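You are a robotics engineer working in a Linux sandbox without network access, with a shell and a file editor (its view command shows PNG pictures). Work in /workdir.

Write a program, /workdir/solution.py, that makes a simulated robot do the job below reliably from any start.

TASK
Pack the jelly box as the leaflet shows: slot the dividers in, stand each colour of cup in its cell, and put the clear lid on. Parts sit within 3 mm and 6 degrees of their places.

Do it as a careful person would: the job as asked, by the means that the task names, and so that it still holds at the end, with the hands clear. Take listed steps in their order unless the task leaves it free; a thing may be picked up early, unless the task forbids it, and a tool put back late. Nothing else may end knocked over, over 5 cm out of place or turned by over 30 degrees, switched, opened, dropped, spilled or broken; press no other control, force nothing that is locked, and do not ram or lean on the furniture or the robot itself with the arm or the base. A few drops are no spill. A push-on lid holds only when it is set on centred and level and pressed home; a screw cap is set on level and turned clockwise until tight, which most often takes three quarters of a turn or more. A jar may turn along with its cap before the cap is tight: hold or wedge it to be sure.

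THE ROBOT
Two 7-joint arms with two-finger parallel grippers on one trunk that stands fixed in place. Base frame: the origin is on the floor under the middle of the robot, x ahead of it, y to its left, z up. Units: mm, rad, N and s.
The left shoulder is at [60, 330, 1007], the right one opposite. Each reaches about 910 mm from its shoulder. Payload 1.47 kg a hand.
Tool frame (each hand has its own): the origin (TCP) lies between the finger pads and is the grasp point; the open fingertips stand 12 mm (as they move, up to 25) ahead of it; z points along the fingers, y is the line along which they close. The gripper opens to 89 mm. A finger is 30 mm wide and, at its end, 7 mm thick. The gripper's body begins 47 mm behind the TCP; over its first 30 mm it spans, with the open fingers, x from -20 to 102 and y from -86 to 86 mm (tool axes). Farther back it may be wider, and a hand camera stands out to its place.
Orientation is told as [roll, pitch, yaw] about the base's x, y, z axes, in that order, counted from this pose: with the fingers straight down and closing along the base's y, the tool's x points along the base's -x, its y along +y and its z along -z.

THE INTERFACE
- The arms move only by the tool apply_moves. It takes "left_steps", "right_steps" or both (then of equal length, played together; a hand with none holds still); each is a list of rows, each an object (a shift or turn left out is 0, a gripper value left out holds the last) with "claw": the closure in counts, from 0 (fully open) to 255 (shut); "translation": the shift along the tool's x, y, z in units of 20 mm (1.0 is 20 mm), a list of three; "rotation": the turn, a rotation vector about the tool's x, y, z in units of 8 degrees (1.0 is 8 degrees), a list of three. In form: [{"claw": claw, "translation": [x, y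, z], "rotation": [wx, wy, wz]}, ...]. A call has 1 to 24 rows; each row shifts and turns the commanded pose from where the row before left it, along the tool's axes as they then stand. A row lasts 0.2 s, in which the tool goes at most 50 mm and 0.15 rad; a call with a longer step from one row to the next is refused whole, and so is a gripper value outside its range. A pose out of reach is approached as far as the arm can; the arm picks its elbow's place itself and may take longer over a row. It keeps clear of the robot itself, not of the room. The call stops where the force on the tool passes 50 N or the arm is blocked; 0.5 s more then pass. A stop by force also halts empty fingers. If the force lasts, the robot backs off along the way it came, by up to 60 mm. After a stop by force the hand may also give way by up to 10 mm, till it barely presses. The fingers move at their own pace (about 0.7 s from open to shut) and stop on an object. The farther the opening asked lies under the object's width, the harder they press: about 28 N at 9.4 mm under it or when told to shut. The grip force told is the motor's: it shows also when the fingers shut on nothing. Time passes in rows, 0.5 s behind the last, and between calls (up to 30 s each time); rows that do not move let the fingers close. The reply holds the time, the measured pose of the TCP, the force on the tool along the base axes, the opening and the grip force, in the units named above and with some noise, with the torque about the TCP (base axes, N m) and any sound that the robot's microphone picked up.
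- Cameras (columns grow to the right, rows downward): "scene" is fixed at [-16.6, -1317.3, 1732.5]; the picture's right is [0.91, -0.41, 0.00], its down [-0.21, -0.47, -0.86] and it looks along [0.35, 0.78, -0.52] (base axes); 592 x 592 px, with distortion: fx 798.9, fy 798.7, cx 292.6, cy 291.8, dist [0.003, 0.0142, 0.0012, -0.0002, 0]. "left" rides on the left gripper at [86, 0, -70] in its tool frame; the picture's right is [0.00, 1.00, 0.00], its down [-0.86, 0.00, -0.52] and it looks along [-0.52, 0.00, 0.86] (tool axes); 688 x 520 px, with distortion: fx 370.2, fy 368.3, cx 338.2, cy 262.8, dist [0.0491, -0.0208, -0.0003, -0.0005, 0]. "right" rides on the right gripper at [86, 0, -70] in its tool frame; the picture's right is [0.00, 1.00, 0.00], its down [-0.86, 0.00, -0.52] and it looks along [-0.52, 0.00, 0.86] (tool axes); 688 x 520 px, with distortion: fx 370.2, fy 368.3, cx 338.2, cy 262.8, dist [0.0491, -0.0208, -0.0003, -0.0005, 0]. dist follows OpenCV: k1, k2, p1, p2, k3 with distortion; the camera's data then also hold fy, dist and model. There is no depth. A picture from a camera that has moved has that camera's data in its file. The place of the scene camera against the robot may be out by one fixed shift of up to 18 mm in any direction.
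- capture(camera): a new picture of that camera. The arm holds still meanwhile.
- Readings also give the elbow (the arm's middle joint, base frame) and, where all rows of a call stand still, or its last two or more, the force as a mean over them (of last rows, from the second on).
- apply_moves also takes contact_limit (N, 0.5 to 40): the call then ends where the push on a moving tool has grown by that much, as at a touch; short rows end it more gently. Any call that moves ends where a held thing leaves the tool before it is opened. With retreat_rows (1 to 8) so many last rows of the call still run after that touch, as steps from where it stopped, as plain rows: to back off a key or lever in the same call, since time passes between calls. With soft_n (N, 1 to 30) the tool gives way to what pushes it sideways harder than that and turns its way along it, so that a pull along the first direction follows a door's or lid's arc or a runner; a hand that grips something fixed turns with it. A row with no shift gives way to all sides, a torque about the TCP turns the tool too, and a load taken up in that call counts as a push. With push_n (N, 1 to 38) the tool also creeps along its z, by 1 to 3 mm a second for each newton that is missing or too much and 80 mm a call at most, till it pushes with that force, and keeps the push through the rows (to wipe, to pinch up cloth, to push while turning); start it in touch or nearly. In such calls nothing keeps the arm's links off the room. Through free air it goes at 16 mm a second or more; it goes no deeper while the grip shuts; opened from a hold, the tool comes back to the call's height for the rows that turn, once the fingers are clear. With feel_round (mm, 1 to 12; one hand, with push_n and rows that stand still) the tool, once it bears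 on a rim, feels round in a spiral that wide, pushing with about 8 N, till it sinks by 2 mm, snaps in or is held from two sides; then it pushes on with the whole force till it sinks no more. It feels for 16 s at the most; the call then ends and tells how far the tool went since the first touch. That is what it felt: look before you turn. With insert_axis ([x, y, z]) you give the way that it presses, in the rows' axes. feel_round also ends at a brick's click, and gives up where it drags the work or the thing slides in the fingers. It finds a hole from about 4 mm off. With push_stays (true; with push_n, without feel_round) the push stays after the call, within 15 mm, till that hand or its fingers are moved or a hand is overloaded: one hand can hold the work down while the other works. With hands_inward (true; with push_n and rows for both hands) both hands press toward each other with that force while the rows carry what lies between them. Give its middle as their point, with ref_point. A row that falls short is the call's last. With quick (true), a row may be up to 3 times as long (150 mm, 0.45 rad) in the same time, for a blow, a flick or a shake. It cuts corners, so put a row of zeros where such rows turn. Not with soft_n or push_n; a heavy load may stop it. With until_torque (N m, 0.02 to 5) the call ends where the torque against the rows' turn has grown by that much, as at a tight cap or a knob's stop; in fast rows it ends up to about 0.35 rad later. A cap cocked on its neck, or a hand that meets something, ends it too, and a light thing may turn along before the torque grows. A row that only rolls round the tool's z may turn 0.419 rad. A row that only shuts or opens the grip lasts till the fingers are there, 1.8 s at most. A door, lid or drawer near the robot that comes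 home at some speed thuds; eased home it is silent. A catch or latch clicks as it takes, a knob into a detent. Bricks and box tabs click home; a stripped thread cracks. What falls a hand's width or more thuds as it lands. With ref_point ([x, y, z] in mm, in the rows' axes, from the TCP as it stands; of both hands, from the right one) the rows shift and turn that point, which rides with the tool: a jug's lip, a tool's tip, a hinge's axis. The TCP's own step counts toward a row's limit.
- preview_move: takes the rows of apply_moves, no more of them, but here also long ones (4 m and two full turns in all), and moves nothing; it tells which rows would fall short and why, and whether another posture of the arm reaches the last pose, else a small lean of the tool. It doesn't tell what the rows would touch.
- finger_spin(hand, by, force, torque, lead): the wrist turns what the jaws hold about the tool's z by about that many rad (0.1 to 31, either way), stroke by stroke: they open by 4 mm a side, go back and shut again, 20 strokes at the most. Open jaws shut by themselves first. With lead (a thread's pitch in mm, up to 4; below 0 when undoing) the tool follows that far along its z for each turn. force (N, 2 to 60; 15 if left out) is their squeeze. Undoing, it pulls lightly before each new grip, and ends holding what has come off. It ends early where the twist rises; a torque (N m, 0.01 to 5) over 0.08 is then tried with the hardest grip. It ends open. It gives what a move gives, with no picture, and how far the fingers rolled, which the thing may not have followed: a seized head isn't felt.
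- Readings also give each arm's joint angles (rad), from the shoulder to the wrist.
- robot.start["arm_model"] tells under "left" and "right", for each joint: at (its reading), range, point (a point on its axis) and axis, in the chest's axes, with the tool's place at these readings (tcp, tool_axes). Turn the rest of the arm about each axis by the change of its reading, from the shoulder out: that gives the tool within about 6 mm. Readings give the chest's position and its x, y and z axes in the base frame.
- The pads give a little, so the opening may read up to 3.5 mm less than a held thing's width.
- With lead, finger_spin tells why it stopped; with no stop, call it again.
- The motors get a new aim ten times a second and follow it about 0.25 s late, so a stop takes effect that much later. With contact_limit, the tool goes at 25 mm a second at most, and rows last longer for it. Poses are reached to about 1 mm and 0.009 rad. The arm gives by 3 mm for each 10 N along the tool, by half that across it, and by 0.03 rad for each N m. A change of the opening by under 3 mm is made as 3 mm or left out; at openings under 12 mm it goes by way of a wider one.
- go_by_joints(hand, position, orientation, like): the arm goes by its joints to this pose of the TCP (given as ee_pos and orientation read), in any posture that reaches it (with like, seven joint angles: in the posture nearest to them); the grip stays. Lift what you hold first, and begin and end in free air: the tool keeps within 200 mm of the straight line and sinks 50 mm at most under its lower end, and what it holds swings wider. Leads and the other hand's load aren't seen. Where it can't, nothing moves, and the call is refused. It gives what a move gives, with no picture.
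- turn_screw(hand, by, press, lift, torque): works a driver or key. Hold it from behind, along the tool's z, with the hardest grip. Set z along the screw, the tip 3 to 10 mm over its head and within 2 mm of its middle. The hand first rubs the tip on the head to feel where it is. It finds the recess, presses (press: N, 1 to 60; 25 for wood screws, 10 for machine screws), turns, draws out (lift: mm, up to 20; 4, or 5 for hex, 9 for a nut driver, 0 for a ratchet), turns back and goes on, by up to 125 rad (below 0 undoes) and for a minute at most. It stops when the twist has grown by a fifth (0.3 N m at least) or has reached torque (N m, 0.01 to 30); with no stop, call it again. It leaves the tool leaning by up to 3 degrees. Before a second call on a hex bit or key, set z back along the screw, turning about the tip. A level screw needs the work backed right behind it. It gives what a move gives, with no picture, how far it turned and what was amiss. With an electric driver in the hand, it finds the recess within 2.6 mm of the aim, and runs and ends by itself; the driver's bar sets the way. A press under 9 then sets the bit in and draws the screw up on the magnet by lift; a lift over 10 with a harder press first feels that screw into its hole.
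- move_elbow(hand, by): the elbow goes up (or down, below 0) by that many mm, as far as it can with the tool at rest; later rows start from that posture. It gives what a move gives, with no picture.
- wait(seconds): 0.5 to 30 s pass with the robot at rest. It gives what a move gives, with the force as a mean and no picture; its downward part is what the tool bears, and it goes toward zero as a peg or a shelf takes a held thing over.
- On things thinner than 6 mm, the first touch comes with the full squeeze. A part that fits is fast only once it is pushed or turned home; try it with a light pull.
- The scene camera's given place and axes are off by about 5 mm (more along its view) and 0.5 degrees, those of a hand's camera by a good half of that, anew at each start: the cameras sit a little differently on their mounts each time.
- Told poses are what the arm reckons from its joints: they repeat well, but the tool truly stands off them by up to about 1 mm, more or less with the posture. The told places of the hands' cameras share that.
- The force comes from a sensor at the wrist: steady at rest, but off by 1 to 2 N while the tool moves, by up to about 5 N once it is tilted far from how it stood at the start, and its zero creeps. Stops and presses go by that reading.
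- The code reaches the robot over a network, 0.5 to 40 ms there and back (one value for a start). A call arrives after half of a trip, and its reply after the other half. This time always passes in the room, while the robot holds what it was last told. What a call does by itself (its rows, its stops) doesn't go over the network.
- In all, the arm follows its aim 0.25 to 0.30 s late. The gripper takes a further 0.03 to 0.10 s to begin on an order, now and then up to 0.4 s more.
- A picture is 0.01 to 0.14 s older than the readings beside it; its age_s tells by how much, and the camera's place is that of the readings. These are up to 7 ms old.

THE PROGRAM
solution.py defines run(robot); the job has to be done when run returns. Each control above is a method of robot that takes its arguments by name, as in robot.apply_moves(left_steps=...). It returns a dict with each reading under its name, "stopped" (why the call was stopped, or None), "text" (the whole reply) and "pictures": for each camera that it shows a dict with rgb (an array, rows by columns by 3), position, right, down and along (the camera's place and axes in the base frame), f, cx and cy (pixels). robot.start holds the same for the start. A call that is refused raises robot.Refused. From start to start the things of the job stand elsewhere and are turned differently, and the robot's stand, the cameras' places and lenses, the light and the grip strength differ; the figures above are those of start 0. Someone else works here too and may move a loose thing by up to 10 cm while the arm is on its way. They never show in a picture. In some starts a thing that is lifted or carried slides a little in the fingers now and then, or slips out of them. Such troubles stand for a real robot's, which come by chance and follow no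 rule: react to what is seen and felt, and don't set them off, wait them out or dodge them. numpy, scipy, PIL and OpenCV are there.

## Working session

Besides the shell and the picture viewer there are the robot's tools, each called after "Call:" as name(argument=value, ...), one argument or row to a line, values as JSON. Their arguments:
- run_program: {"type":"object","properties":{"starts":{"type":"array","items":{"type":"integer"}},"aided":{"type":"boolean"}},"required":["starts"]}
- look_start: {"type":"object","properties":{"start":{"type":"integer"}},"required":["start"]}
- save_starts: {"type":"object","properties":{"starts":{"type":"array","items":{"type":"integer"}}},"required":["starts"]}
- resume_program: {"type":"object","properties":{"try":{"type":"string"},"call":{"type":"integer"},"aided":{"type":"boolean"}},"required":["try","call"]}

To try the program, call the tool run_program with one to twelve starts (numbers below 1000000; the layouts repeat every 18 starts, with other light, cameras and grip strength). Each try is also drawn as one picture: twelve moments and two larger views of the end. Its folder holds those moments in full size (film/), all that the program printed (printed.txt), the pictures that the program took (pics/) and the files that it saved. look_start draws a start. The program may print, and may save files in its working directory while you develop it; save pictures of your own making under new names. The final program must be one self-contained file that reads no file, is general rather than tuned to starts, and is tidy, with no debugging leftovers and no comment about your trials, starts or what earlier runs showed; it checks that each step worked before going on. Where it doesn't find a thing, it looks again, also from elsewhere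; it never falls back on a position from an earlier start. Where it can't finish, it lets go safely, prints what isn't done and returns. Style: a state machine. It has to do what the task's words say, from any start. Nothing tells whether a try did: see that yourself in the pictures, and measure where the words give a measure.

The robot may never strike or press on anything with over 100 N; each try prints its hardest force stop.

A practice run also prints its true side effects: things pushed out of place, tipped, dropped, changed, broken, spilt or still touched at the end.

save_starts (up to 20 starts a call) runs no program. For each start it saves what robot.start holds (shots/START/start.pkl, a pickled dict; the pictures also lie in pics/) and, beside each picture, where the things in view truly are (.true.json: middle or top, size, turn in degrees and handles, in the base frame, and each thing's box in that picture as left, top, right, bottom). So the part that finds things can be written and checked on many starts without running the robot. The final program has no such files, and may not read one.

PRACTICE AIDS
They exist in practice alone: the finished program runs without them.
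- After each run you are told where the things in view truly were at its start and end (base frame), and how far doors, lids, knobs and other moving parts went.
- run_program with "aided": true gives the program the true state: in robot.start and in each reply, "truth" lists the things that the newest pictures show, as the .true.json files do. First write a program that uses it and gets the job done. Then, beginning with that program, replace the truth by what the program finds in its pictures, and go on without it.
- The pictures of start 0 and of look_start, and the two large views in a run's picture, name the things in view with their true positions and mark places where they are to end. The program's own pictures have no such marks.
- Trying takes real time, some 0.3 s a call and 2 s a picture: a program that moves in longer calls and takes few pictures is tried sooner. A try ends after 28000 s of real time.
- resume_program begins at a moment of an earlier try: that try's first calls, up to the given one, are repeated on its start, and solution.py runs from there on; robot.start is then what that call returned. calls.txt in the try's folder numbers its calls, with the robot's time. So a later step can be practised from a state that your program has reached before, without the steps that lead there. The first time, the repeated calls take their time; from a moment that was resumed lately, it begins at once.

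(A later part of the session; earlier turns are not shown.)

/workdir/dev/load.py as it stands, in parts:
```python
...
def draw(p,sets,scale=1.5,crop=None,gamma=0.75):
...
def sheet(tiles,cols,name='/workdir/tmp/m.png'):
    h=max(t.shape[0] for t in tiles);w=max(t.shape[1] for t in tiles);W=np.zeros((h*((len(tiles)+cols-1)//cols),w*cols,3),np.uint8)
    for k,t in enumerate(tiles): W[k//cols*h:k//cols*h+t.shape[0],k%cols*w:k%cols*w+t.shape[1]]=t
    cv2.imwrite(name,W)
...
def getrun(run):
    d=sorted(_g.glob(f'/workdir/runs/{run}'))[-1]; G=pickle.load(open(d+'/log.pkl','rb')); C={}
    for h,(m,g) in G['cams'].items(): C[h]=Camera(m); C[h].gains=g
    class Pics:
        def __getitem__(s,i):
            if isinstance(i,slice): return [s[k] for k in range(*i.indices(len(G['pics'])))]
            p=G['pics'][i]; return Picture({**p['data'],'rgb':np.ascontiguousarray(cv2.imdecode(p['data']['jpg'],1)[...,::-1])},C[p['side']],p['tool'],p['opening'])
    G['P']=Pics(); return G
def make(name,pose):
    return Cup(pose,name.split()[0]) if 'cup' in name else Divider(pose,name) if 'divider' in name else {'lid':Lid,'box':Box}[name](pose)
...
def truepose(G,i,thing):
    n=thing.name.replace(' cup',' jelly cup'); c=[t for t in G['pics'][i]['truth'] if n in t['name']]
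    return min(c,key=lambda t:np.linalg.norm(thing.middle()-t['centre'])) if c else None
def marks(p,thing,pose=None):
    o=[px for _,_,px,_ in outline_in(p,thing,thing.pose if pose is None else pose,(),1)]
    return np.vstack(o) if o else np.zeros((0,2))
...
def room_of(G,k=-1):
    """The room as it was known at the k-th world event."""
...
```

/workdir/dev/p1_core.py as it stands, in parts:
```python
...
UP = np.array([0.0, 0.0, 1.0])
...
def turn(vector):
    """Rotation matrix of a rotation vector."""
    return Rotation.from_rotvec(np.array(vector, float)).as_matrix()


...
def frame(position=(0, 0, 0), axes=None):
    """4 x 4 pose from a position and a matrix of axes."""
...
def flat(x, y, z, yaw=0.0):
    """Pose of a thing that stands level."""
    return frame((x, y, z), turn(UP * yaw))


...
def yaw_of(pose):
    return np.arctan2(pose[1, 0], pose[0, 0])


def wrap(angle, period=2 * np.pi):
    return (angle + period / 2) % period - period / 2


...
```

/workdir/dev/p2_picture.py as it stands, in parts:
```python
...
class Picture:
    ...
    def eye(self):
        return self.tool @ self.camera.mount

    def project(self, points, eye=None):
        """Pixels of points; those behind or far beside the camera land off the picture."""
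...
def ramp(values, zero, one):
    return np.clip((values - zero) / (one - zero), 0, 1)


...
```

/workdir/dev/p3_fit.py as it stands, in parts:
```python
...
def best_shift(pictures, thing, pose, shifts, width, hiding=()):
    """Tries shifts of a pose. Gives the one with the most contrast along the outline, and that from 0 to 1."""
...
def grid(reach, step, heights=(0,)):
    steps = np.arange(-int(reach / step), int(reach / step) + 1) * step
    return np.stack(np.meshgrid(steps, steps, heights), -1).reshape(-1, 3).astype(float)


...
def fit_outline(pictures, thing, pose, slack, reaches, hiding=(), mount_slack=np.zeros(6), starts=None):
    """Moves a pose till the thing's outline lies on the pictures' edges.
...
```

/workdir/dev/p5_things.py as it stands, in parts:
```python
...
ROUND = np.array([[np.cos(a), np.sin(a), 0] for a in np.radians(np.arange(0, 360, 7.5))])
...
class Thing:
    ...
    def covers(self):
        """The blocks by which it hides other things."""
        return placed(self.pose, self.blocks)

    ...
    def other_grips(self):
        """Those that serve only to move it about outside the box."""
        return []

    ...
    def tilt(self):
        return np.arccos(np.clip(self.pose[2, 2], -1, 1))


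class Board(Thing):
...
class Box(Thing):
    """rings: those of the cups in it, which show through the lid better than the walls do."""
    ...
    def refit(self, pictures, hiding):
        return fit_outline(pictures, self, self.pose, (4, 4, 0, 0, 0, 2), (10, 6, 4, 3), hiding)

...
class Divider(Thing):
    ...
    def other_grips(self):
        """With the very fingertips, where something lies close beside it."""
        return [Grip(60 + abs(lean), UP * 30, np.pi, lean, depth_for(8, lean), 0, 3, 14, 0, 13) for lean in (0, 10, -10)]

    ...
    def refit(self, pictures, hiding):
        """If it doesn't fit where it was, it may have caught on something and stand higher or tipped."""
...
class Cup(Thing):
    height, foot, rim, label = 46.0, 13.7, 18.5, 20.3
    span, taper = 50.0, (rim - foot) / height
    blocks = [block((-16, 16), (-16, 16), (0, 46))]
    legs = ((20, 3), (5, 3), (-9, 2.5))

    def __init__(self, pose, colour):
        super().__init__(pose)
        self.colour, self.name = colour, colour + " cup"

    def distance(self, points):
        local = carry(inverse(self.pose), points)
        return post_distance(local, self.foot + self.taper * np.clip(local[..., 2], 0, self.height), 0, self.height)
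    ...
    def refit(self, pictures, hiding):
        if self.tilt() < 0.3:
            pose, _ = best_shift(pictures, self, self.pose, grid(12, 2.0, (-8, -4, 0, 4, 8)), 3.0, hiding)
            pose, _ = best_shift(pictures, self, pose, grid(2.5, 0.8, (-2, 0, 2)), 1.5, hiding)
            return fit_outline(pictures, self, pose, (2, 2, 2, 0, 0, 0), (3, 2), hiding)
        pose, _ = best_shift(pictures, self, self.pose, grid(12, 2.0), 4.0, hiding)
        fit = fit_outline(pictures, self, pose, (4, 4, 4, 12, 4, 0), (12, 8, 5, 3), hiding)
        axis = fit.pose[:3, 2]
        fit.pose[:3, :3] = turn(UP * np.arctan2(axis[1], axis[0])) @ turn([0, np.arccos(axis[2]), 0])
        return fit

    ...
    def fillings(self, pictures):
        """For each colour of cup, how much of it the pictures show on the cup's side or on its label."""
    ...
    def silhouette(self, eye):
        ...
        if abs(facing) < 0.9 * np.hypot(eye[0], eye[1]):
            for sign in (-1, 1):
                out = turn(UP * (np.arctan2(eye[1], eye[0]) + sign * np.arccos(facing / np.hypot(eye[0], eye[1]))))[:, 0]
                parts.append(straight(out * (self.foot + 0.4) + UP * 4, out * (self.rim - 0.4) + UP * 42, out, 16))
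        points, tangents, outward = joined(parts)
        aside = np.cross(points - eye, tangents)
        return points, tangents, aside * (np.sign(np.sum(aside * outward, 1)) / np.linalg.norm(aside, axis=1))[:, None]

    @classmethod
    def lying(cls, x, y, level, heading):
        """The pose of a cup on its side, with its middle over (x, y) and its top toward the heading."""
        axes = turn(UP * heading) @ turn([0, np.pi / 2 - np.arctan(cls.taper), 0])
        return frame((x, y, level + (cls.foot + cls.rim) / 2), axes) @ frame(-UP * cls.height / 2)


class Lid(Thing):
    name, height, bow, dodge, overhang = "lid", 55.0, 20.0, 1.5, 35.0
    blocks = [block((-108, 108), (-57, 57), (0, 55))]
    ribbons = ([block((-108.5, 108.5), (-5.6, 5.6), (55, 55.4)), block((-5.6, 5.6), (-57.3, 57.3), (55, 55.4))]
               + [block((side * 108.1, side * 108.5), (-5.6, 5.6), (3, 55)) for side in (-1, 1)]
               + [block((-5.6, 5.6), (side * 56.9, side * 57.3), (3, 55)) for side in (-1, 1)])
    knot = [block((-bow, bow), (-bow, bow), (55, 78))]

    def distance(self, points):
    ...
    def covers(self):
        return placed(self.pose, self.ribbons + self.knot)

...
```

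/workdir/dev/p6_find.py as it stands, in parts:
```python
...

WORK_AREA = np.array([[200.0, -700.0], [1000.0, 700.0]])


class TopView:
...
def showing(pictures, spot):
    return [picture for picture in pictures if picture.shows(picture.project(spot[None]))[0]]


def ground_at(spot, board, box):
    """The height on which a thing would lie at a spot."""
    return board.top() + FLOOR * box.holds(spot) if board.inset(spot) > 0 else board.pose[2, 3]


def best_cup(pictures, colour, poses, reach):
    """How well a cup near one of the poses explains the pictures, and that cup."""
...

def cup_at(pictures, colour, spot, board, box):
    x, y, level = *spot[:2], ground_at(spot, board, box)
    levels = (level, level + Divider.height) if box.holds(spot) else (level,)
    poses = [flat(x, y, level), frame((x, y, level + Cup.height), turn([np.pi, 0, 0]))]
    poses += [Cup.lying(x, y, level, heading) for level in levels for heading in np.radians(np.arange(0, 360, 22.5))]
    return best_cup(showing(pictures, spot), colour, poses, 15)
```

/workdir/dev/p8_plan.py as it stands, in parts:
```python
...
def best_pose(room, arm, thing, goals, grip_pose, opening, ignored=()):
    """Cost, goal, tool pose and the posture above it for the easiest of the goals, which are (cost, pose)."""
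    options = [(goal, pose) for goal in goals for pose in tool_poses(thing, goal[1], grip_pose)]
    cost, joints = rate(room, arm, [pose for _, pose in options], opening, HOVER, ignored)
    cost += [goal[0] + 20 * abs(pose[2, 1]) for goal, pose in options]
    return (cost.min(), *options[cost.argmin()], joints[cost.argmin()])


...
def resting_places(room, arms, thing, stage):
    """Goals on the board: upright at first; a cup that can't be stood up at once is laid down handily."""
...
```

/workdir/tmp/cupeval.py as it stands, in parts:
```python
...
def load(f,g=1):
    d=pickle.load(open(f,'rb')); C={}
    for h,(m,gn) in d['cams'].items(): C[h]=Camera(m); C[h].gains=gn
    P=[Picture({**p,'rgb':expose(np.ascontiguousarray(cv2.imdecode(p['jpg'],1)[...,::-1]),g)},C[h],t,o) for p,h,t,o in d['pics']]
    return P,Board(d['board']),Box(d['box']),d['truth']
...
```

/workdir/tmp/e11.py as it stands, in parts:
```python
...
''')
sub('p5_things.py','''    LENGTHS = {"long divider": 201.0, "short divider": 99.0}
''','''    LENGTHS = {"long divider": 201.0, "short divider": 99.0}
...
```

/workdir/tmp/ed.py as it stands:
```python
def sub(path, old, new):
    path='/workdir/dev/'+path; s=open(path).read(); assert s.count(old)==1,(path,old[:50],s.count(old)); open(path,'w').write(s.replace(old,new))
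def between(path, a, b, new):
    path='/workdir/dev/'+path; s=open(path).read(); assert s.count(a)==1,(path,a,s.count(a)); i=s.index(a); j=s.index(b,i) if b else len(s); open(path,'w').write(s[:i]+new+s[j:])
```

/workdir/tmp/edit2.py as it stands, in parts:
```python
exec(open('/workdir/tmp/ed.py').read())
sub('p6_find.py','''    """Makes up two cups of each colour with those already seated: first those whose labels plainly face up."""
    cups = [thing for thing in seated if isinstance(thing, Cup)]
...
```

View /workdir/tmp/m.png

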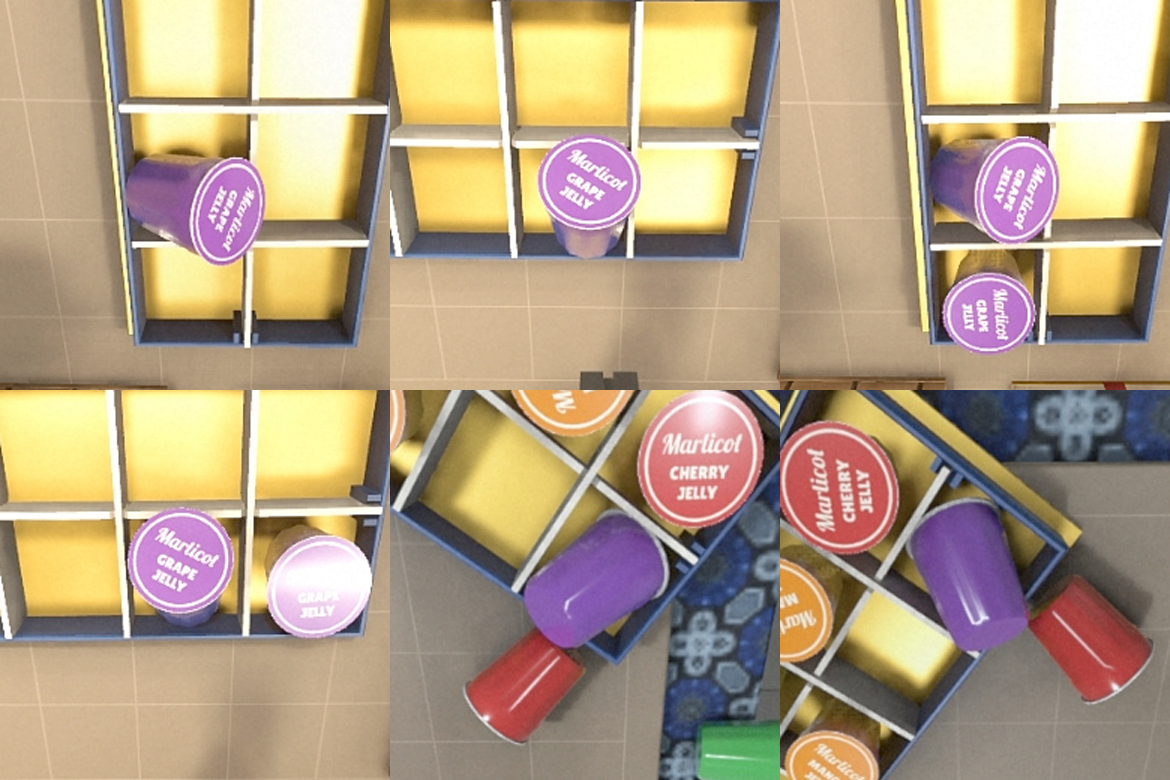

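```bash
cd /workdir && cat > tmp/edit3.py <<'EOF'
exec(open('/workdir/tmp/ed.py').read())
between('p5_things.py','''    @classmethod
    def lying(''','class Lid(','''    @classmethod
    def lying(cls, x, y, level, heading, tilt=prone):
        """The pose of a cup that rests on a level, with its middle over (x, y) and its top tilted toward the heading."""
        rise = cls.height / 2 * np.cos(tilt)
        middle = level + max(cls.foot * np.sin(tilt) + rise, cls.rim * np.sin(tilt) - rise)
        return frame((x, y, middle), turn(UP * heading) @ turn([0, tilt, 0])) @ frame(-UP * cls.height / 2)


''')
sub('p5_things.py','''    span, taper = 50.0, (rim - foot) / height
''','''    span, taper = 50.0, (rim - foot) / height
    prone = np.pi / 2 - np.arctan(taper)
''')
sub('p5_things.py','''        fit = fit_outline(pictures, self, pose, (4, 4, 4, 12, 4, 0), (12, 8, 5, 3), hiding)
''','''        fit = fit_outline(pictures, self, pose, (4, 4, 4, 12, 4 if abs(self.tilt() - self.prone) < 0.1 else 12, 0),
                          (12, 8, 5, 3), hiding)
''')
between('p6_find.py','def cup_at(',None,'''def cup_at(pictures, colour, spot, board, box):
    x, y, level = *spot[:2], ground_at(spot, board, box)
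    poses = [Cup.lying(x, y, level, 0, tilt) for tilt in (0, np.pi)] + [Cup.lying(x, y, level, heading) for heading in HEADINGS]
    return best_cup(showing(pictures, spot), colour, poses, 15)


def search_cup(pictures, colour, spot, room, hiding):
    """A cup near a spot in close pictures, however it lies or leans. Gives the fit."""
    x, y, level = *spot[:2], ground_at(spot, room.board, room.box)
    tilts = [*np.radians([30, 55, 110, 135, 160]), Cup.prone]
    poses = [Cup.lying(x, y, level, heading, tilt) for heading in HEADINGS for tilt in tilts]
    poses += [Cup.lying(x, y, level, 0, tilt) for tilt in (0, np.pi)]
    shifts = grid(24, 4.0, np.arange(0, 48, 5))
    found = [best_shift(pictures, Cup(pose, colour), pose, shifts, 6.0) for pose in poses]
    found = sorted(found[:-2], key=lambda pair: -pair[1])[:10] + found[-2:]
    fits = [Cup(pose, colour).refit(pictures, hiding) for pose, _ in found]
    self_fits[:] = fits  # DEV
    return max(fits, key=lambda fit: fit.share * ramp(Cup(fit.pose, colour).fillings(pictures)[colour], 0.02, 0.12))
self_fits = []  # DEV


''')
sub('p6_find.py','''WORK_AREA = np.array([[200.0, -700.0], [1000.0, 700.0]])
''','''WORK_AREA = np.array([[200.0, -700.0], [1000.0, 700.0]])
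HEADINGS = np.radians(np.arange(0, 360, 22.5))
''')
EOF
tail -5 dev/p6_find.py; head -3 dev/p7_arm.py; python3 tmp/edit3.py
cat > tmp/d2.py <<'EOF'
exec(open('/workdir/dev/load.py').read())
class R: pass
T=[]
for run,i,spot in (('019_start113',96,(668,-28,796)),('019_start113',134,(659,-19,796)),('019_start39',214,(401,119,789))):
    G=getrun(run); w=[e for e in G['events'] if e['kind']=='world' and e['n']<=i][-1]
    r=R(); r.board=Board(w['board']); r.box=Box(w['box']); hid=r.box.covers()+[c for t in w['things'] for c in make(*t).covers()]
    P=G['P'][i:i+2]; t=time.time(); fit=search_cup(P,'purple',np.array(spot,float),r,hid); c=Cup(fit.pose,'purple')
    tr=truepose(G,i,c); print(run,i,round(time.time()-t,1),fit.hits,fit.seen,c.middle()-tr['centre'],np.degrees(c.tilt()),tr['tilt'])
    print([(round(f.share,2),round(np.degrees(Cup(f.pose,'red').tilt()))) for f in self_fits])
    for p in P:
        u=np.clip(p.project(c.middle()[None])[0].astype(int),90,p.size-90); T.append(draw(p,[(marks(p,c),(0,255,0))],2,(u[0]-90,u[1]-90,u[0]+90,u[1]+90)))
sheet(T,3)
EOF
python3 tmp/d2.py
```

```text
    x, y, level = *spot[:2], ground_at(spot, board, box)
    levels = (level, level + Divider.height) if box.holds(spot) else (level,)
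    poses = [flat(x, y, level), frame((x, y, level + Cup.height), turn([np.pi, 0, 0]))]
    poses += [Cup.lying(x, y, level, heading) for level in levels for heading in np.radians(np.arange(0, 360, 22.5))]
    return best_cup(showing(pictures, spot), colour, poses, 15)


# ---------------------------------------------------------------- driving an arm
019_start113 96 10.2 [ 48 115] [144 144] [ 11.9  -0.4 -17. ] 0.0 46
[(np.float64(0.38), 160), (np.float64(0.37), 158), (np.float64(0.53), 159), (np.float64(0.37), 159), (np.float64(0.37), 160), (np.float64(0.28), 134), (np.float64(0.48), 160), (np.float64(0.35), 83), (np.float64(0.45), 110), (np.float64(0.46), 164), (np.float64(0.57), 0), (np.float64(0.43), 176)]
019_start113 134 8.6 [ 63 142] [144 144] [10.8  0.3 -8.9] 0.0 34
[(np.float64(0.53), 161), (np.float64(0.51), 162), (np.float64(0.44), 159), (np.float64(0.46), 158), (np.float64(0.32), 157), (np.float64(0.38), 160), (np.float64(0.52), 163), (np.float64(0.35), 163), (np.float64(0.53), 158), (np.float64(0.58), 158), (np.float64(0.71), 0), (np.float64(0.64), 177)]
019_start39 214 8.5 [63 56] [80 80] [ 0.8  0.1 -1.2] 120.72008532583995 129
[(np.float64(0.73), 134), (np.float64(0.74), 121), (np.float64(0.54), 154), (np.float64(0.53), 84), (np.float64(0.34), 83), (np.float64(0.52), 110), (np.float64(0.41), 49), (np.float64(0.54), 149), (np.float64(0.44), 155), (np.float64(0.61), 51), (np.float64(0.26), 0), (np.float64(0.27), 178)]
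```

View /workdir/tmp/m.png

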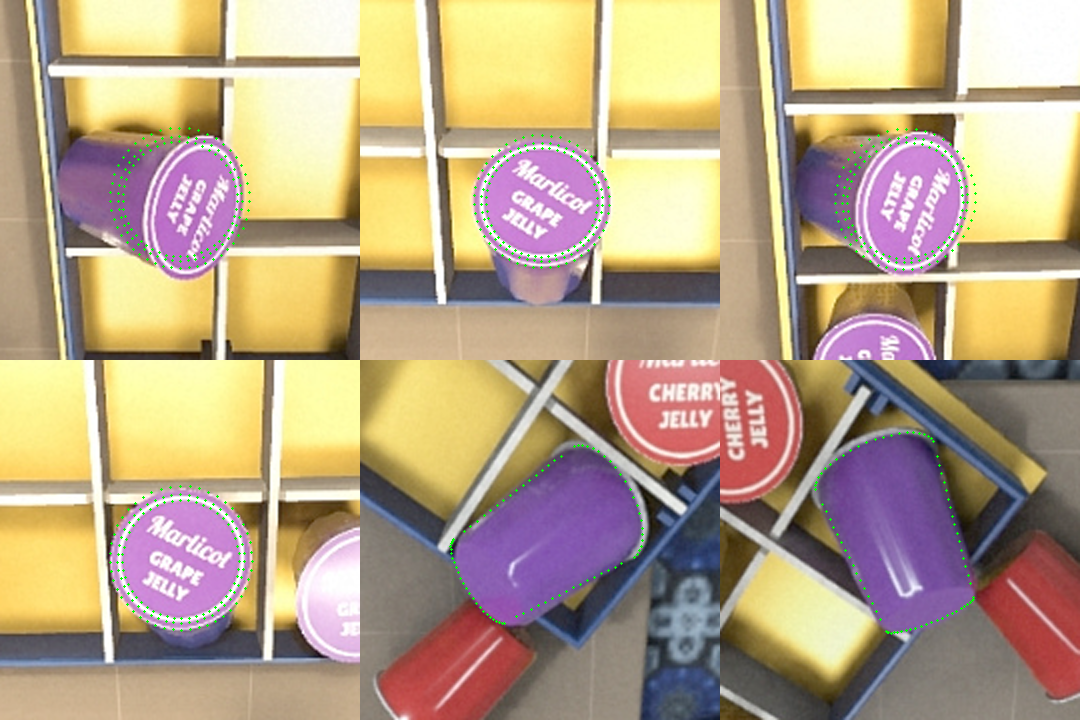

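```bash
cd /workdir && cat > tmp/edit4.py <<'EOF'
exec(open('/workdir/tmp/ed.py').read())
sub('p5_things.py','''class Lid(Thing):''','''class RoughCup(Cup):
    """Without the label's thin ring, which misleads from more than a few pixels off."""

    def outlines(self, eye):
        label = (self.label_cue, (ROUND * self.label + UP * self.height, np.cross(UP, ROUND), ROUND))
        return [(self.body_cue, self.silhouette(eye))] + [label] * int(eye[2] - self.height > 0.3 * np.linalg.norm(eye))


class Lid(Thing):''')
between('p6_find.py','''    tilts = [*np.radians([30, 55''','''    self_fits[:]''','''    shifts, fits = grid(24, 4.0, np.arange(0, 48, 6)), []
    for tilt in (0, 0.5, 0.95, Cup.prone, 1.95, 2.4, 2.75, np.pi):
        poses = [Cup.lying(x, y, level, heading, tilt) for heading in (HEADINGS if 0 < tilt < 3 else [0])]
        found = [best_shift(pictures, RoughCup(pose, colour), pose, shifts, 5.0) for pose in poses]
        for pose, _ in sorted(found, key=lambda pair: -pair[1])[:2]:
            if 0 < tilt < 3:
                pose = RoughCup(pose, colour).refit(pictures, hiding).pose
            fits.append(Cup(pose, colour).refit(pictures, hiding))
''')
EOF
python3 tmp/edit4.py; python3 tmp/d2.py
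```

```text
019_start113 96 10.3 [128 128] [224 144] [-0.1 -0.1  0.2] 46.106951035020806 46
[(np.float64(0.57), 0), (np.float64(0.49), 30), (np.float64(0.53), 32), (np.float64(0.7), 46), (np.float64(0.54), 46), (np.float64(0.35), 84), (np.float64(0.26), 84), (np.float64(0.38), 119), (np.float64(0.37), 115), (np.float64(0.35), 132), (np.float64(0.36), 137), (np.float64(0.48), 155), (np.float64(0.47), 160), (np.float64(0.42), 177)]
019_start113 134 9.9 [117 133] [144 144] [-0.5 -1.1  0.3] 36.3568838753749 34
[(np.float64(0.69), 0), (np.float64(0.87), 36), (np.float64(0.83), 36), (np.float64(0.83), 38), (np.float64(0.41), 46), (np.float64(0.25), 84), (np.float64(0.28), 83), (np.float64(0.35), 112), (np.float64(0.3), 112), (np.float64(0.41), 138), (np.float64(0.37), 140), (np.float64(0.57), 153), (np.float64(0.47), 162), (np.float64(0.66), 177)]
019_start39 214 7.1 [67 55] [80 80] [ 0.2 -0.3  0.2] 134.28213387215735 129
[(np.float64(0.17), 0), (np.float64(0.28), 36), (np.float64(0.31), 40), (np.float64(0.58), 50), (np.float64(0.33), 50), (np.float64(0.48), 84), (np.float64(0.36), 83), (np.float64(0.74), 124), (np.float64(0.56), 108), (np.float64(0.76), 134), (np.float64(0.68), 142), (np.float64(0.59), 151), (np.float64(0.55), 157), (np.float64(0.24), 179)]
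```

View /workdir/tmp/m.png

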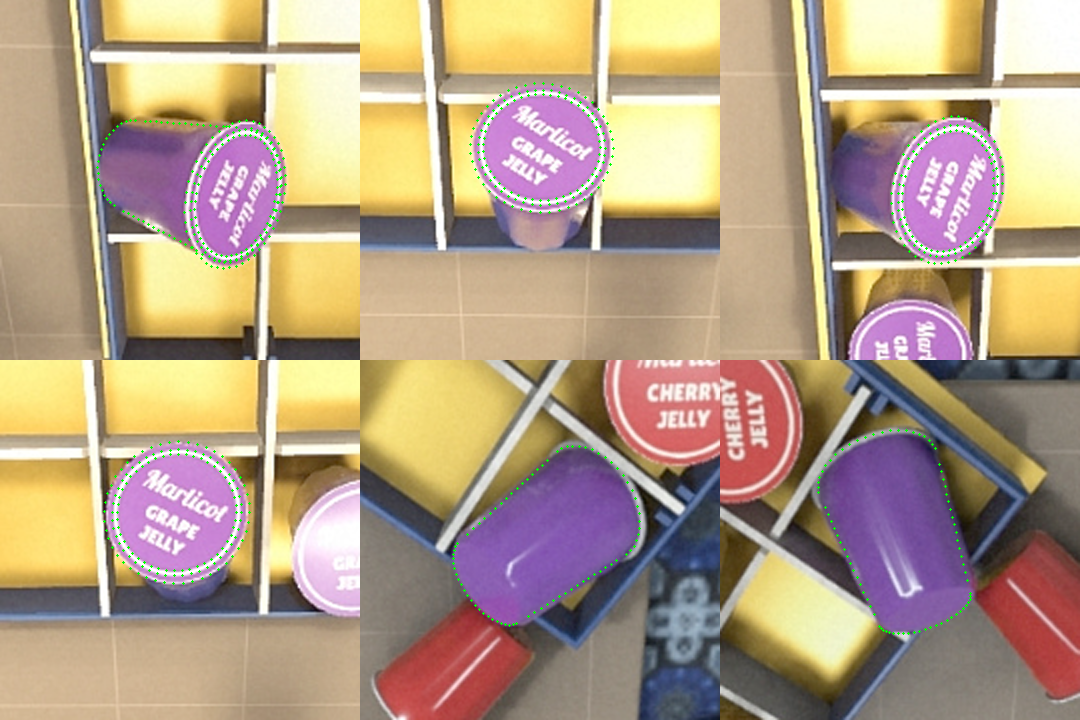

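```bash
cd /workdir && cat > tmp/d3.py <<'EOF'
import sys,os
os.environ['OMP_NUM_THREADS']='1'; os.environ['OPENBLAS_NUM_THREADS']='1'
exec(open('/workdir/dev/load.py').read()); cv2.setNumThreads(1)
class R: pass
rng=np.random.default_rng(0)
for run in sys.argv[1:]:
    G=getrun(run); seen=set(); up=0; ly=0
    for e in G['events']:
        if e['kind']!='fit' or 'cup' not in e['name'] or e['k']!=2 or e['n'] in seen: continue
        st=G['pics'][e['n']-1]['state']; c=make(e['name'],e['after']); tr=truepose(G,e['n']-1,c)
        if tr is None or st not in('inspect','verify'): continue
        if tr['tilt']<10:
            up+=1
            if up%7!=2: continue
        else:
            ly+=1
            if ly>3: continue
        seen.add(e['n']); w=[w for w in G['events'] if w['kind']=='world'][0]
        r=R(); r.board=Board(w['board']); r.box=Box(e['box']); hid=r.box.covers()+[k for t in e['things'] for k in make(*t).covers()]
        P=G['P'][e['n']-2:e['n']]; base=make(e['name'],e['before']).refit(P,hid)
        fit=search_cup(P,c.colour,np.array(tr['centre'])+rng.uniform(-12,12,3),r,hid); c=Cup(fit.pose,c.colour)
        err=np.linalg.norm(c.middle()-tr['centre']); bad=err>2.5 or abs(np.degrees(c.tilt())-tr['tilt'])>8
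        rest=[f for f in self_fits if np.linalg.norm(Cup(f.pose,'red').middle()-tr['centre'])>3 or abs(np.degrees(Cup(f.pose,'red').tilt())-tr['tilt'])>12]
        b=max(rest,key=lambda f:f.share)
        print(run,e['n'],st,c.colour,tr['tilt'],f'base {base.share:.2f} found {fit.share:.2f}/{fit.seen.sum()} err {err:.1f} tilt {np.degrees(c.tilt()):.0f}  rival {b.share:.2f}/{b.seen.sum()} t{np.degrees(Cup(b.pose,"red").tilt()):.0f}','BAD'*int(bad),flush=True)
EOF
(python3 tmp/d3.py 017_start4 017_start5 017_start10 017_start11 019_start44 013_start14 > tmp/e0.txt & python3 tmp/d3.py 017_start13 017_start15 017_start16 017_start17 019_start39 013_start7 > tmp/e1.txt; wait); cat tmp/e0.txt tmp/e1.txt
```

```text
017_start4 85 inspect purple 0 base 1.00 found 1.00/288 err 0.3 tilt 0  rival 0.57/288 t26 
017_start4 104 verify orange 0 base 0.91 found 0.90/288 err 0.4 tilt 0  rival 0.58/151 t156 
017_start4 138 inspect orange 0 base 0.95 found 0.95/288 err 1.1 tilt 0  rival 0.66/160 t157 
017_start4 152 inspect green 84 base 0.60 found 0.54/160 err 1.7 tilt 82  rival 0.40/160 t62 
017_start4 182 inspect green 84 base 0.62 found 0.50/158 err 9.0 tilt 111  rival 0.50/158 t111 BAD
017_start4 185 inspect green 0 base 0.94 found 0.94/288 err 1.0 tilt 0  rival 0.58/288 t24 
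017_start4 198 inspect red 84 base 0.62 found 0.56/160 err 1.0 tilt 83  rival 0.41/160 t138 
017_start4 201 inspect red 0 base 1.00 found 1.00/288 err 1.3 tilt 0  rival 0.57/288 t25 
017_start5 68 inspect purple 0 base 1.00 found 1.00/288 err 0.8 tilt 0  rival 0.60/288 t26 
017_start5 87 verify orange 0 base 0.98 found 0.98/288 err 2.5 tilt 0  rival 0.65/149 t158 
017_start5 103 inspect green 0 base 0.99 found 0.99/288 err 2.2 tilt 0  rival 0.61/288 t22 
017_start5 142 inspect orange 84 base 0.58 found 0.57/160 err 1.9 tilt 83  rival 0.50/158 t72 
017_start5 145 inspect orange 0 base 0.93 found 0.93/288 err 1.7 tilt 0  rival 0.59/160 t161 
017_start10 93 inspect purple 0 base 0.98 found 0.99/288 err 0.7 tilt 0  rival 0.61/288 t23 
017_start10 112 verify orange 0 base 0.90 found 0.90/288 err 1.6 tilt 0  rival 0.69/140 t159 
017_start10 128 inspect purple 0 base 1.00 found 1.00/288 err 1.2 tilt 0  rival 0.59/288 t23 
017_start10 135 inspect orange 84 base 0.59 found 0.58/160 err 1.3 tilt 85  rival 0.41/160 t112 
017_start10 145 inspect green 84 base 0.59 found 0.68/160 err 1.4 tilt 83  rival 0.45/160 t59 
017_start10 148 inspect green 84 base 0.62 found 0.64/158 err 1.7 tilt 76  rival 0.44/160 t107 BAD
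017_start10 156 verify green 0 base 0.96 found 0.95/288 err 1.0 tilt 0  rival 0.60/288 t23 
017_start10 168 inspect green 0 base 0.95 found 0.95/288 err 1.1 tilt 0  rival 0.64/288 t23 
017_start11 68 inspect purple 0 base 0.99 found 0.99/288 err 0.6 tilt 0  rival 0.68/160 t159 
017_start11 87 verify red 0 base 0.98 found 0.97/288 err 0.7 tilt 0  rival 0.64/288 t21 
017_start11 89 inspect green 84 base 0.59 found 0.58/156 err 0.9 tilt 85  rival 0.38/160 t113 
017_start11 106 inspect orange 0 base 1.00 found 1.00/288 err 0.8 tilt 0  rival 0.66/288 t20 
017_start11 120 inspect green 84 base 0.61 found 0.61/160 err 0.8 tilt 85  rival 0.42/158 t112 
017_start11 128 verify green 0 base 0.98 found 0.97/288 err 2.3 tilt 0  rival 0.59/288 t24 
019_start44 68 inspect purple 0 base 0.99 found 0.99/288 err 0.7 tilt 0  rival 0.69/160 t159 
019_start44 107 inspect orange 0 base 0.92 found 0.91/288 err 0.4 tilt 0  rival 0.66/160 t158 
019_start44 148 inspect red 0 base 1.00 found 1.00/288 err 0.8 tilt 0  rival 0.56/288 t21 
019_start44 189 inspect purple 0 base 0.97 found 0.95/288 err 0.4 tilt 0  rival 0.69/160 t159 
019_start44 196 inspect orange 84 base 0.72 found 0.75/156 err 1.3 tilt 81  rival 0.40/158 t111 
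019_start44 199 inspect orange 84 base 0.59 found 0.65/156 err 1.6 tilt 81  rival 0.40/160 t110 
019_start44 202 inspect orange 84 base 0.57 found 0.56/160 err 2.2 tilt 84  rival 0.42/158 t72 
013_start14 73 verify purple 0 base 0.77 found 0.70/288 err 1.6 tilt 0  rival 0.53/146 t156 
013_start14 91 inspect red 0 base 0.97 found 0.97/288 err 1.6 tilt 0  rival 0.58/288 t24 
013_start14 118 verify purple 0 base 0.88 found 0.88/288 err 1.3 tilt 0  rival 0.65/150 t161 
013_start14 127 inspect green 84 base 0.68 found 0.70/160 err 1.4 tilt 84  rival 0.43/160 t61 
017_start13 68 inspect purple 0 base 0.99 found 0.99/288 err 1.7 tilt 0  rival 0.63/160 t158 
017_start13 108 inspect orange 0 base 1.00 found 1.00/288 err 1.6 tilt 0  rival 0.61/288 t21 
017_start13 127 verify orange 0 base 0.99 found 0.99/288 err 2.2 tilt 0  rival 0.66/140 t159 
017_start13 136 inspect green 84 base 0.62 found 0.51/156 err 2.2 tilt 86  rival 0.42/158 t72 
017_start13 146 inspect red 84 base 0.60 found 0.61/160 err 2.2 tilt 83  rival 0.41/158 t68 
017_start13 149 inspect red 0 base 0.99 found 0.99/288 err 1.1 tilt 0  rival 0.59/160 t158 
017_start15 104 inspect purple 0 base 0.98 found 0.99/288 err 0.8 tilt 0  rival 0.65/160 t158 
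017_start15 123 verify orange 0 base 0.82 found 0.85/288 err 0.5 tilt 0  rival 0.57/288 t23 
017_start15 139 inspect purple 84 base 0.54 found 0.56/156 err 3.5 tilt 86  rival 0.56/156 t86 BAD
017_start15 142 inspect purple 0 base 0.98 found 0.98/288 err 0.8 tilt 0  rival 0.53/160 t160 
017_start15 149 inspect orange 85 base 0.61 found 0.62/156 err 1.3 tilt 83  rival 0.43/158 t113 
017_start15 159 inspect red 84 base 0.72 found 0.75/160 err 2.4 tilt 84  rival 0.71/160 t84 
017_start15 167 verify red 0 base 0.97 found 0.97/288 err 0.9 tilt 0  rival 0.61/160 t160 
017_start16 68 inspect purple 0 base 0.99 found 0.99/288 err 1.5 tilt 0  rival 0.62/160 t160 
017_start16 87 verify orange 0 base 0.99 found 0.99/288 err 0.7 tilt 0  rival 0.64/288 t22 
017_start16 103 inspect orange 0 base 1.00 found 1.00/288 err 0.6 tilt 0  rival 0.56/288 t20 
017_start16 110 inspect purple 84 base 0.61 found 0.62/160 err 0.5 tilt 82  rival 0.44/160 t120 
017_start16 120 inspect green 84 base 0.60 found 0.59/158 err 1.0 tilt 82  rival 0.41/160 t142 
017_start16 128 verify green 0 base 0.97 found 0.98/288 err 1.0 tilt 0  rival 0.61/288 t23 
017_start17 68 inspect purple 0 base 1.00 found 1.00/288 err 2.6 tilt 0  rival 0.62/288 t22 BAD
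017_start17 87 verify orange 0 base 0.97 found 0.97/288 err 1.4 tilt 0  rival 0.54/143 t155 
017_start17 103 inspect green 0 base 0.97 found 0.97/288 err 1.8 tilt 0  rival 0.61/160 t159 
017_start17 117 inspect red 84 base 0.76 found 0.76/160 err 0.7 tilt 85  rival 0.42/158 t116 
017_start17 125 verify red 0 base 0.96 found 0.96/288 err 1.5 tilt 0  rival 0.63/288 t24 
019_start39 99 inspect purple 0 base 0.98 found 0.98/288 err 0.4 tilt 0  rival 0.68/160 t161 
019_start39 140 inspect orange 0 base 1.00 found 1.00/288 err 0.7 tilt 0  rival 0.51/288 t26 
019_start39 181 inspect orange 0 base 1.00 found 1.00/288 err 0.6 tilt 0  rival 0.48/288 t26 
019_start39 188 inspect purple 84 base 0.78 found 0.71/156 err 0.5 tilt 83  rival 0.46/158 t115 
019_start39 218 inspect green 84 base 0.65 found 0.65/156 err 0.2 tilt 84  rival 0.44/160 t178 
019_start39 228 inspect red 84 base 0.62 found 0.63/160 err 1.0 tilt 85  rival 0.50/158 t72 
019_start39 231 inspect red 0 base 0.99 found 0.99/288 err 0.4 tilt 0  rival 0.52/288 t24 
013_start7 73 verify purple 0 base 0.97 found 0.95/288 err 1.0 tilt 0  rival 0.66/160 t160 
013_start7 96 inspect red 0 base 0.94 found 0.94/288 err 0.8 tilt 0  rival 0.64/288 t20 
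013_start7 110 inspect orange 84 base 0.67 found 0.68/156 err 0.7 tilt 83  rival 0.39/160 t121 
013_start7 122 inspect purple 84 base 0.65 found 0.61/160 err 1.4 tilt 84  rival 0.44/156 t66 
013_start7 124 inspect purple 84 base 0.63 found 0.68/160 err 1.6 tilt 84  rival 0.37/160 t116 
013_start7 139 verify purple 0 base 0.97 found 0.97/288 err 1.0 tilt 0  rival 0.70/145 t159 
```

```bash
cd /workdir && cat > tmp/d4.py <<'EOF'
exec(open('/workdir/dev/load.py').read())
G=getrun('019_start44'); room,arms,P=room_of(G,-1)
E=[e for e in G['events'] if e['kind']=='fit' and e['name']=='orange cup' and e['k']==3 and e['n']>190][:4]
for e in E:
    room.things=[make(*t) for t in e['things']]; c=make(e['name'],e['after']); room.things.append(c)
    print(c.middle(),'heading',np.degrees(np.arctan2(c.pose[1,2],c.pose[0,2])))
    goals=resting_places(room,arms,c,0); print(len(goals))
    for g in c.other_grips()[:32:4]:
        print('  ',g.cost,[ (round(best_pose(room,a,c,[(0,c.pose)],g.pose,g.wide)[0]*1.,1), round(best_pose(room,a,c,goals,g.pose,g.loose,(c,))[0],1)) for a in arms[1:]])
EOF
python3 tmp/d4.py
```

```text
[657.7 115.9 785.6] heading -3.510952216428699
14
   40 [(np.float64(inf), np.float64(5.9))]
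   40 [(np.float64(25.9), np.float64(inf))]
   42 [(np.float64(inf), np.float64(5.5))]
   42 [(np.float64(inf), np.float64(inf))]
   52 [(np.float64(inf), np.float64(5.4))]
   52 [(np.float64(inf), np.float64(8.4))]
   60 [(np.float64(13.4), np.float64(inf))]
   60 [(np.float64(6.5), np.float64(inf))]
[585.5 260.2 783.8] heading 29.777996451149633
14
   40 [(np.float64(inf), np.float64(3.3))]
   40 [(np.float64(8.2), np.float64(inf))]
   42 [(np.float64(inf), np.float64(2.9))]
   42 [(np.float64(inf), np.float64(inf))]
   52 [(np.float64(inf), np.float64(2.8))]
   52 [(np.float64(inf), np.float64(6.2))]
   60 [(np.float64(10.1), np.float64(inf))]
   60 [(np.float64(6.2), np.float64(inf))]
[585.5 260.1 784.6] heading 29.410760886425347
14
   40 [(np.float64(inf), np.float64(3.3))]
   40 [(np.float64(6.1), np.float64(inf))]
   42 [(np.float64(inf), np.float64(2.9))]
   42 [(np.float64(12.5), np.float64(inf))]
   52 [(np.float64(inf), np.float64(2.8))]
   52 [(np.float64(inf), np.float64(6.2))]
   60 [(np.float64(8.5), np.float64(inf))]
   60 [(np.float64(6.2), np.float64(inf))]
[584.1 259.3 784.7] heading 29.972731683609304
14
   40 [(np.float64(inf), np.float64(3.3))]
   40 [(np.float64(6.1), np.float64(inf))]
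   42 [(np.float64(inf), np.float64(2.9))]
   42 [(np.float64(9.1), np.float64(inf))]
   52 [(np.float64(inf), np.float64(2.8))]
   52 [(np.float64(inf), np.float64(6.1))]
   60 [(np.float64(8.5), np.float64(inf))]
   60 [(np.float64(6.2), np.float64(inf))]
```

```bash
cd /workdir && cat > tmp/d5.py <<'EOF'
exec(open('/workdir/dev/load.py').read())
import collections
for d in sorted(_g.glob('runs/017_*'))+['runs/019_start39','runs/019_start44']:
    G=pickle.load(open(d+'/log.pkl','rb')); c=collections.Counter(); worst=collections.Counter(); run=0; last=None
    for r in G['reads']:
        if r[2]!=last: run=0; last=r[2]
        if r[9]: c[r[2]]+=1; run+=1; worst[r[2]]=max(worst[r[2]],run)
    print(d,dict(c),dict(worst))
print(set(r[9] for r in G['reads']).__repr__()[:300])
EOF
python3 tmp/d5.py
cat > tmp/d6.py <<'EOF'
exec(open('/workdir/dev/load.py').read())
def scan(P,dv,hid):
    yaws=np.radians(np.arange(-17,17.1,1))
    return yaws,np.array([best_shift(P,dv,dv.pose@flat(0,0,0,y),grid(1,1),2.5,hid)[1] for y in yaws])
for run in [d.split('/')[-1] for d in sorted(_g.glob('runs/017_*'))]+['019_start44']:
    G=getrun(run)
    for e in G['events']:
        if e['kind']=='fit' and e['name']=='box' and (G['pics'][e['n']-1]['state']=='check_contents' or (run=='019_start44' and e['n'] in (98,105,187,194))):
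            if e['n']==G.get('last'): continue
            G['last']=e['n']; P=G['P'][e['n']-2:e['n']]; things=[make(*t) for t in e['things']]; out=[]
            for dv in things:
                if dv.name=='short divider':
                    hid=Box(e['box']).covers()+[k for t in things if t is not dv for k in t.covers()]
                    y,s=scan(P,dv,hid); k=s.argmax(); tr=truepose(G,e['n']-1,dv)
                    fit=fit_outline(P,dv,dv.pose@flat(0,0,0,y[k]),(1,1,1,0,0,2),(4,3),hid)
                    out.append(f"{np.degrees(y[k]):.0f}:{s[k]:.2f} at0 {s[17]:.2f} fit {fit.share:.2f} {fit.hits}/{fit.seen} err {wrap(np.degrees(yaw_of(fit.pose))-tr['yaw'],180):.1f} |")
            print(run,e['n'],*out)
EOF
python3 tmp/d6.py
```

```text
runs/017_start10 {'calibrate_cameras': 1, 'lift': 1, 'set_down': 20} {'calibrate_cameras': 1, 'lift': 1, 'set_down': 2}
runs/017_start11 {'calibrate_cameras': 1, 'set_down': 15} {'calibrate_cameras': 1, 'set_down': 1}
runs/017_start13 {'calibrate_cameras': 1, 'set_down': 16} {'calibrate_cameras': 1, 'set_down': 1}
runs/017_start15 {'calibrate_cameras': 2, 'set_down': 16} {'calibrate_cameras': 1, 'set_down': 1}
runs/017_start16 {'calibrate_cameras': 1, 'set_down': 15} {'calibrate_cameras': 1, 'set_down': 1}
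runs/017_start17 {'calibrate_cameras': 1, 'set_down': 14} {'calibrate_cameras': 1, 'set_down': 1}
runs/017_start4 {'calibrate_cameras': 1, 'set_down': 30, 'carry': 1} {'calibrate_cameras': 1, 'set_down': 2, 'carry': 1}
runs/017_start5 {'calibrate_cameras': 1, 'set_down': 15} {'calibrate_cameras': 1, 'set_down': 2}
runs/019_start39 {'calibrate_cameras': 1, 'set_down': 14, 'lift': 1} {'calibrate_cameras': 1, 'set_down': 1, 'lift': 1}
runs/019_start44 {'calibrate_cameras': 1, 'set_down': 49} {'calibrate_cameras': 1, 'set_down': 1}
{None, "stopped in row 5 (right hand): the force on the tool changed by as much as was asked; the commanded pose now lies on the row's line, as far along as the tool got", "stopped in row 5 (left hand): the force on the tool changed by as much as was asked; the commanded pose now lies on the row's l
017_start10 175 0:0.88 at0 0.88 fit 0.90 [51 44]/[52 54] err -0.3 | 0:1.00 at0 1.00 fit 1.00 [52 60]/[52 60] err 0.2 | 0:0.97 at0 0.97 fit 0.99 [54 56]/[54 57] err 0.1 |
017_start11 130 0:0.98 at0 0.98 fit 0.98 [52 56]/[53 57] err 0.0 | 0:0.96 at0 0.96 fit 0.96 [49 60]/[53 60] err -0.1 | 1:0.93 at0 0.91 fit 0.93 [53 47]/[53 55] err 0.4 |
017_start13 156 0:0.85 at0 0.85 fit 0.85 [45 44]/[54 51] err 0.2 | 0:0.91 at0 0.91 fit 0.94 [52 54]/[54 59] err -0.3 | 0:0.95 at0 0.95 fit 0.95 [52 54]/[52 60] err 0.2 |
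017_start13 165 0:0.89 at0 0.89 fit 0.94 [47 42]/[50 45] err 0.3 | 1:0.91 at0 0.91 fit 0.93 [52 52]/[54 58] err -0.3 | 0:0.96 at0 0.96 fit 0.96 [53 55]/[53 60] err 0.2 |
017_start15 169 0:0.89 at0 0.89 fit 0.92 [50 50]/[53 56] err 0.5 | 0:0.96 at0 0.96 fit 0.98 [52 57]/[52 59] err 0.2 | 0:0.99 at0 0.99 fit 1.00 [54 60]/[54 60] err 0.5 |
017_start16 130 0:0.93 at0 0.93 fit 0.95 [47 60]/[53 60] err -0.0 | 0:0.98 at0 0.98 fit 0.99 [53 59]/[54 59] err -0.3 | 0:0.97 at0 0.97 fit 0.94 [53 42]/[53 48] err 0.2 |
017_start17 127 0:0.91 at0 0.91 fit 0.78 [45 35]/[51 52] err 0.1 | 0:0.96 at0 0.96 fit 0.87 [47 50]/[54 58] err -0.6 | 0:0.94 at0 0.94 fit 0.94 [50 55]/[53 59] err 0.5 |
017_start4 208 0:0.97 at0 0.97 fit 0.99 [52 60]/[53 60] err -0.1 | 0:0.97 at0 0.97 fit 0.98 [54 55]/[54 57] err 0.0 | 1:0.88 at0 0.84 fit 0.92 [53 39]/[54 46] err 0.2 |
017_start5 152 0:0.90 at0 0.90 fit 0.86 [47 36]/[53 44] err -0.5 | 0:0.87 at0 0.87 fit 0.89 [48 52]/[54 58] err -0.1 | 0:0.97 at0 0.97 fit 0.97 [53 56]/[53 59] err -0.6 |
019_start44 98 -1:1.00 at0 1.00 fit 1.00 [54  0]/[54  0] err -0.1 | -1:1.00 at0 1.00 fit 1.00 [54  0]/[54  0] err -0.4 | 12:0.97 at0 -0.00 fit 0.96 [47 57]/[49 59] err 0.5 |
019_start44 105 0:1.00 at0 1.00 fit 1.00 [54  0]/[54  0] err -0.2 | 0:1.00 at0 1.00 fit 1.00 [54 60]/[54 60] err -0.3 | 13:0.95 at0 0.13 fit 0.96 [54 59]/[59 59] err 0.6 |
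019_start44 187 -13:0.88 at0 0.07 fit 0.91 [43 43]/[47 48] err 0.0 | -1:0.86 at0 0.83 fit 0.82 [47 47]/[54 60] err -0.4 | 12:0.98 at0 0.17 fit 0.99 [52 40]/[53 40] err -0.1 |
019_start44 194 -12:0.94 at0 0.11 fit 0.85 [35 37]/[42 43] err 0.0 | -1:0.80 at0 0.80 fit 0.79 [38 24]/[54 24] err -0.4 | 12:0.98 at0 0.15 fit 1.00 [53 30]/[53 30] err -0.0 |
```

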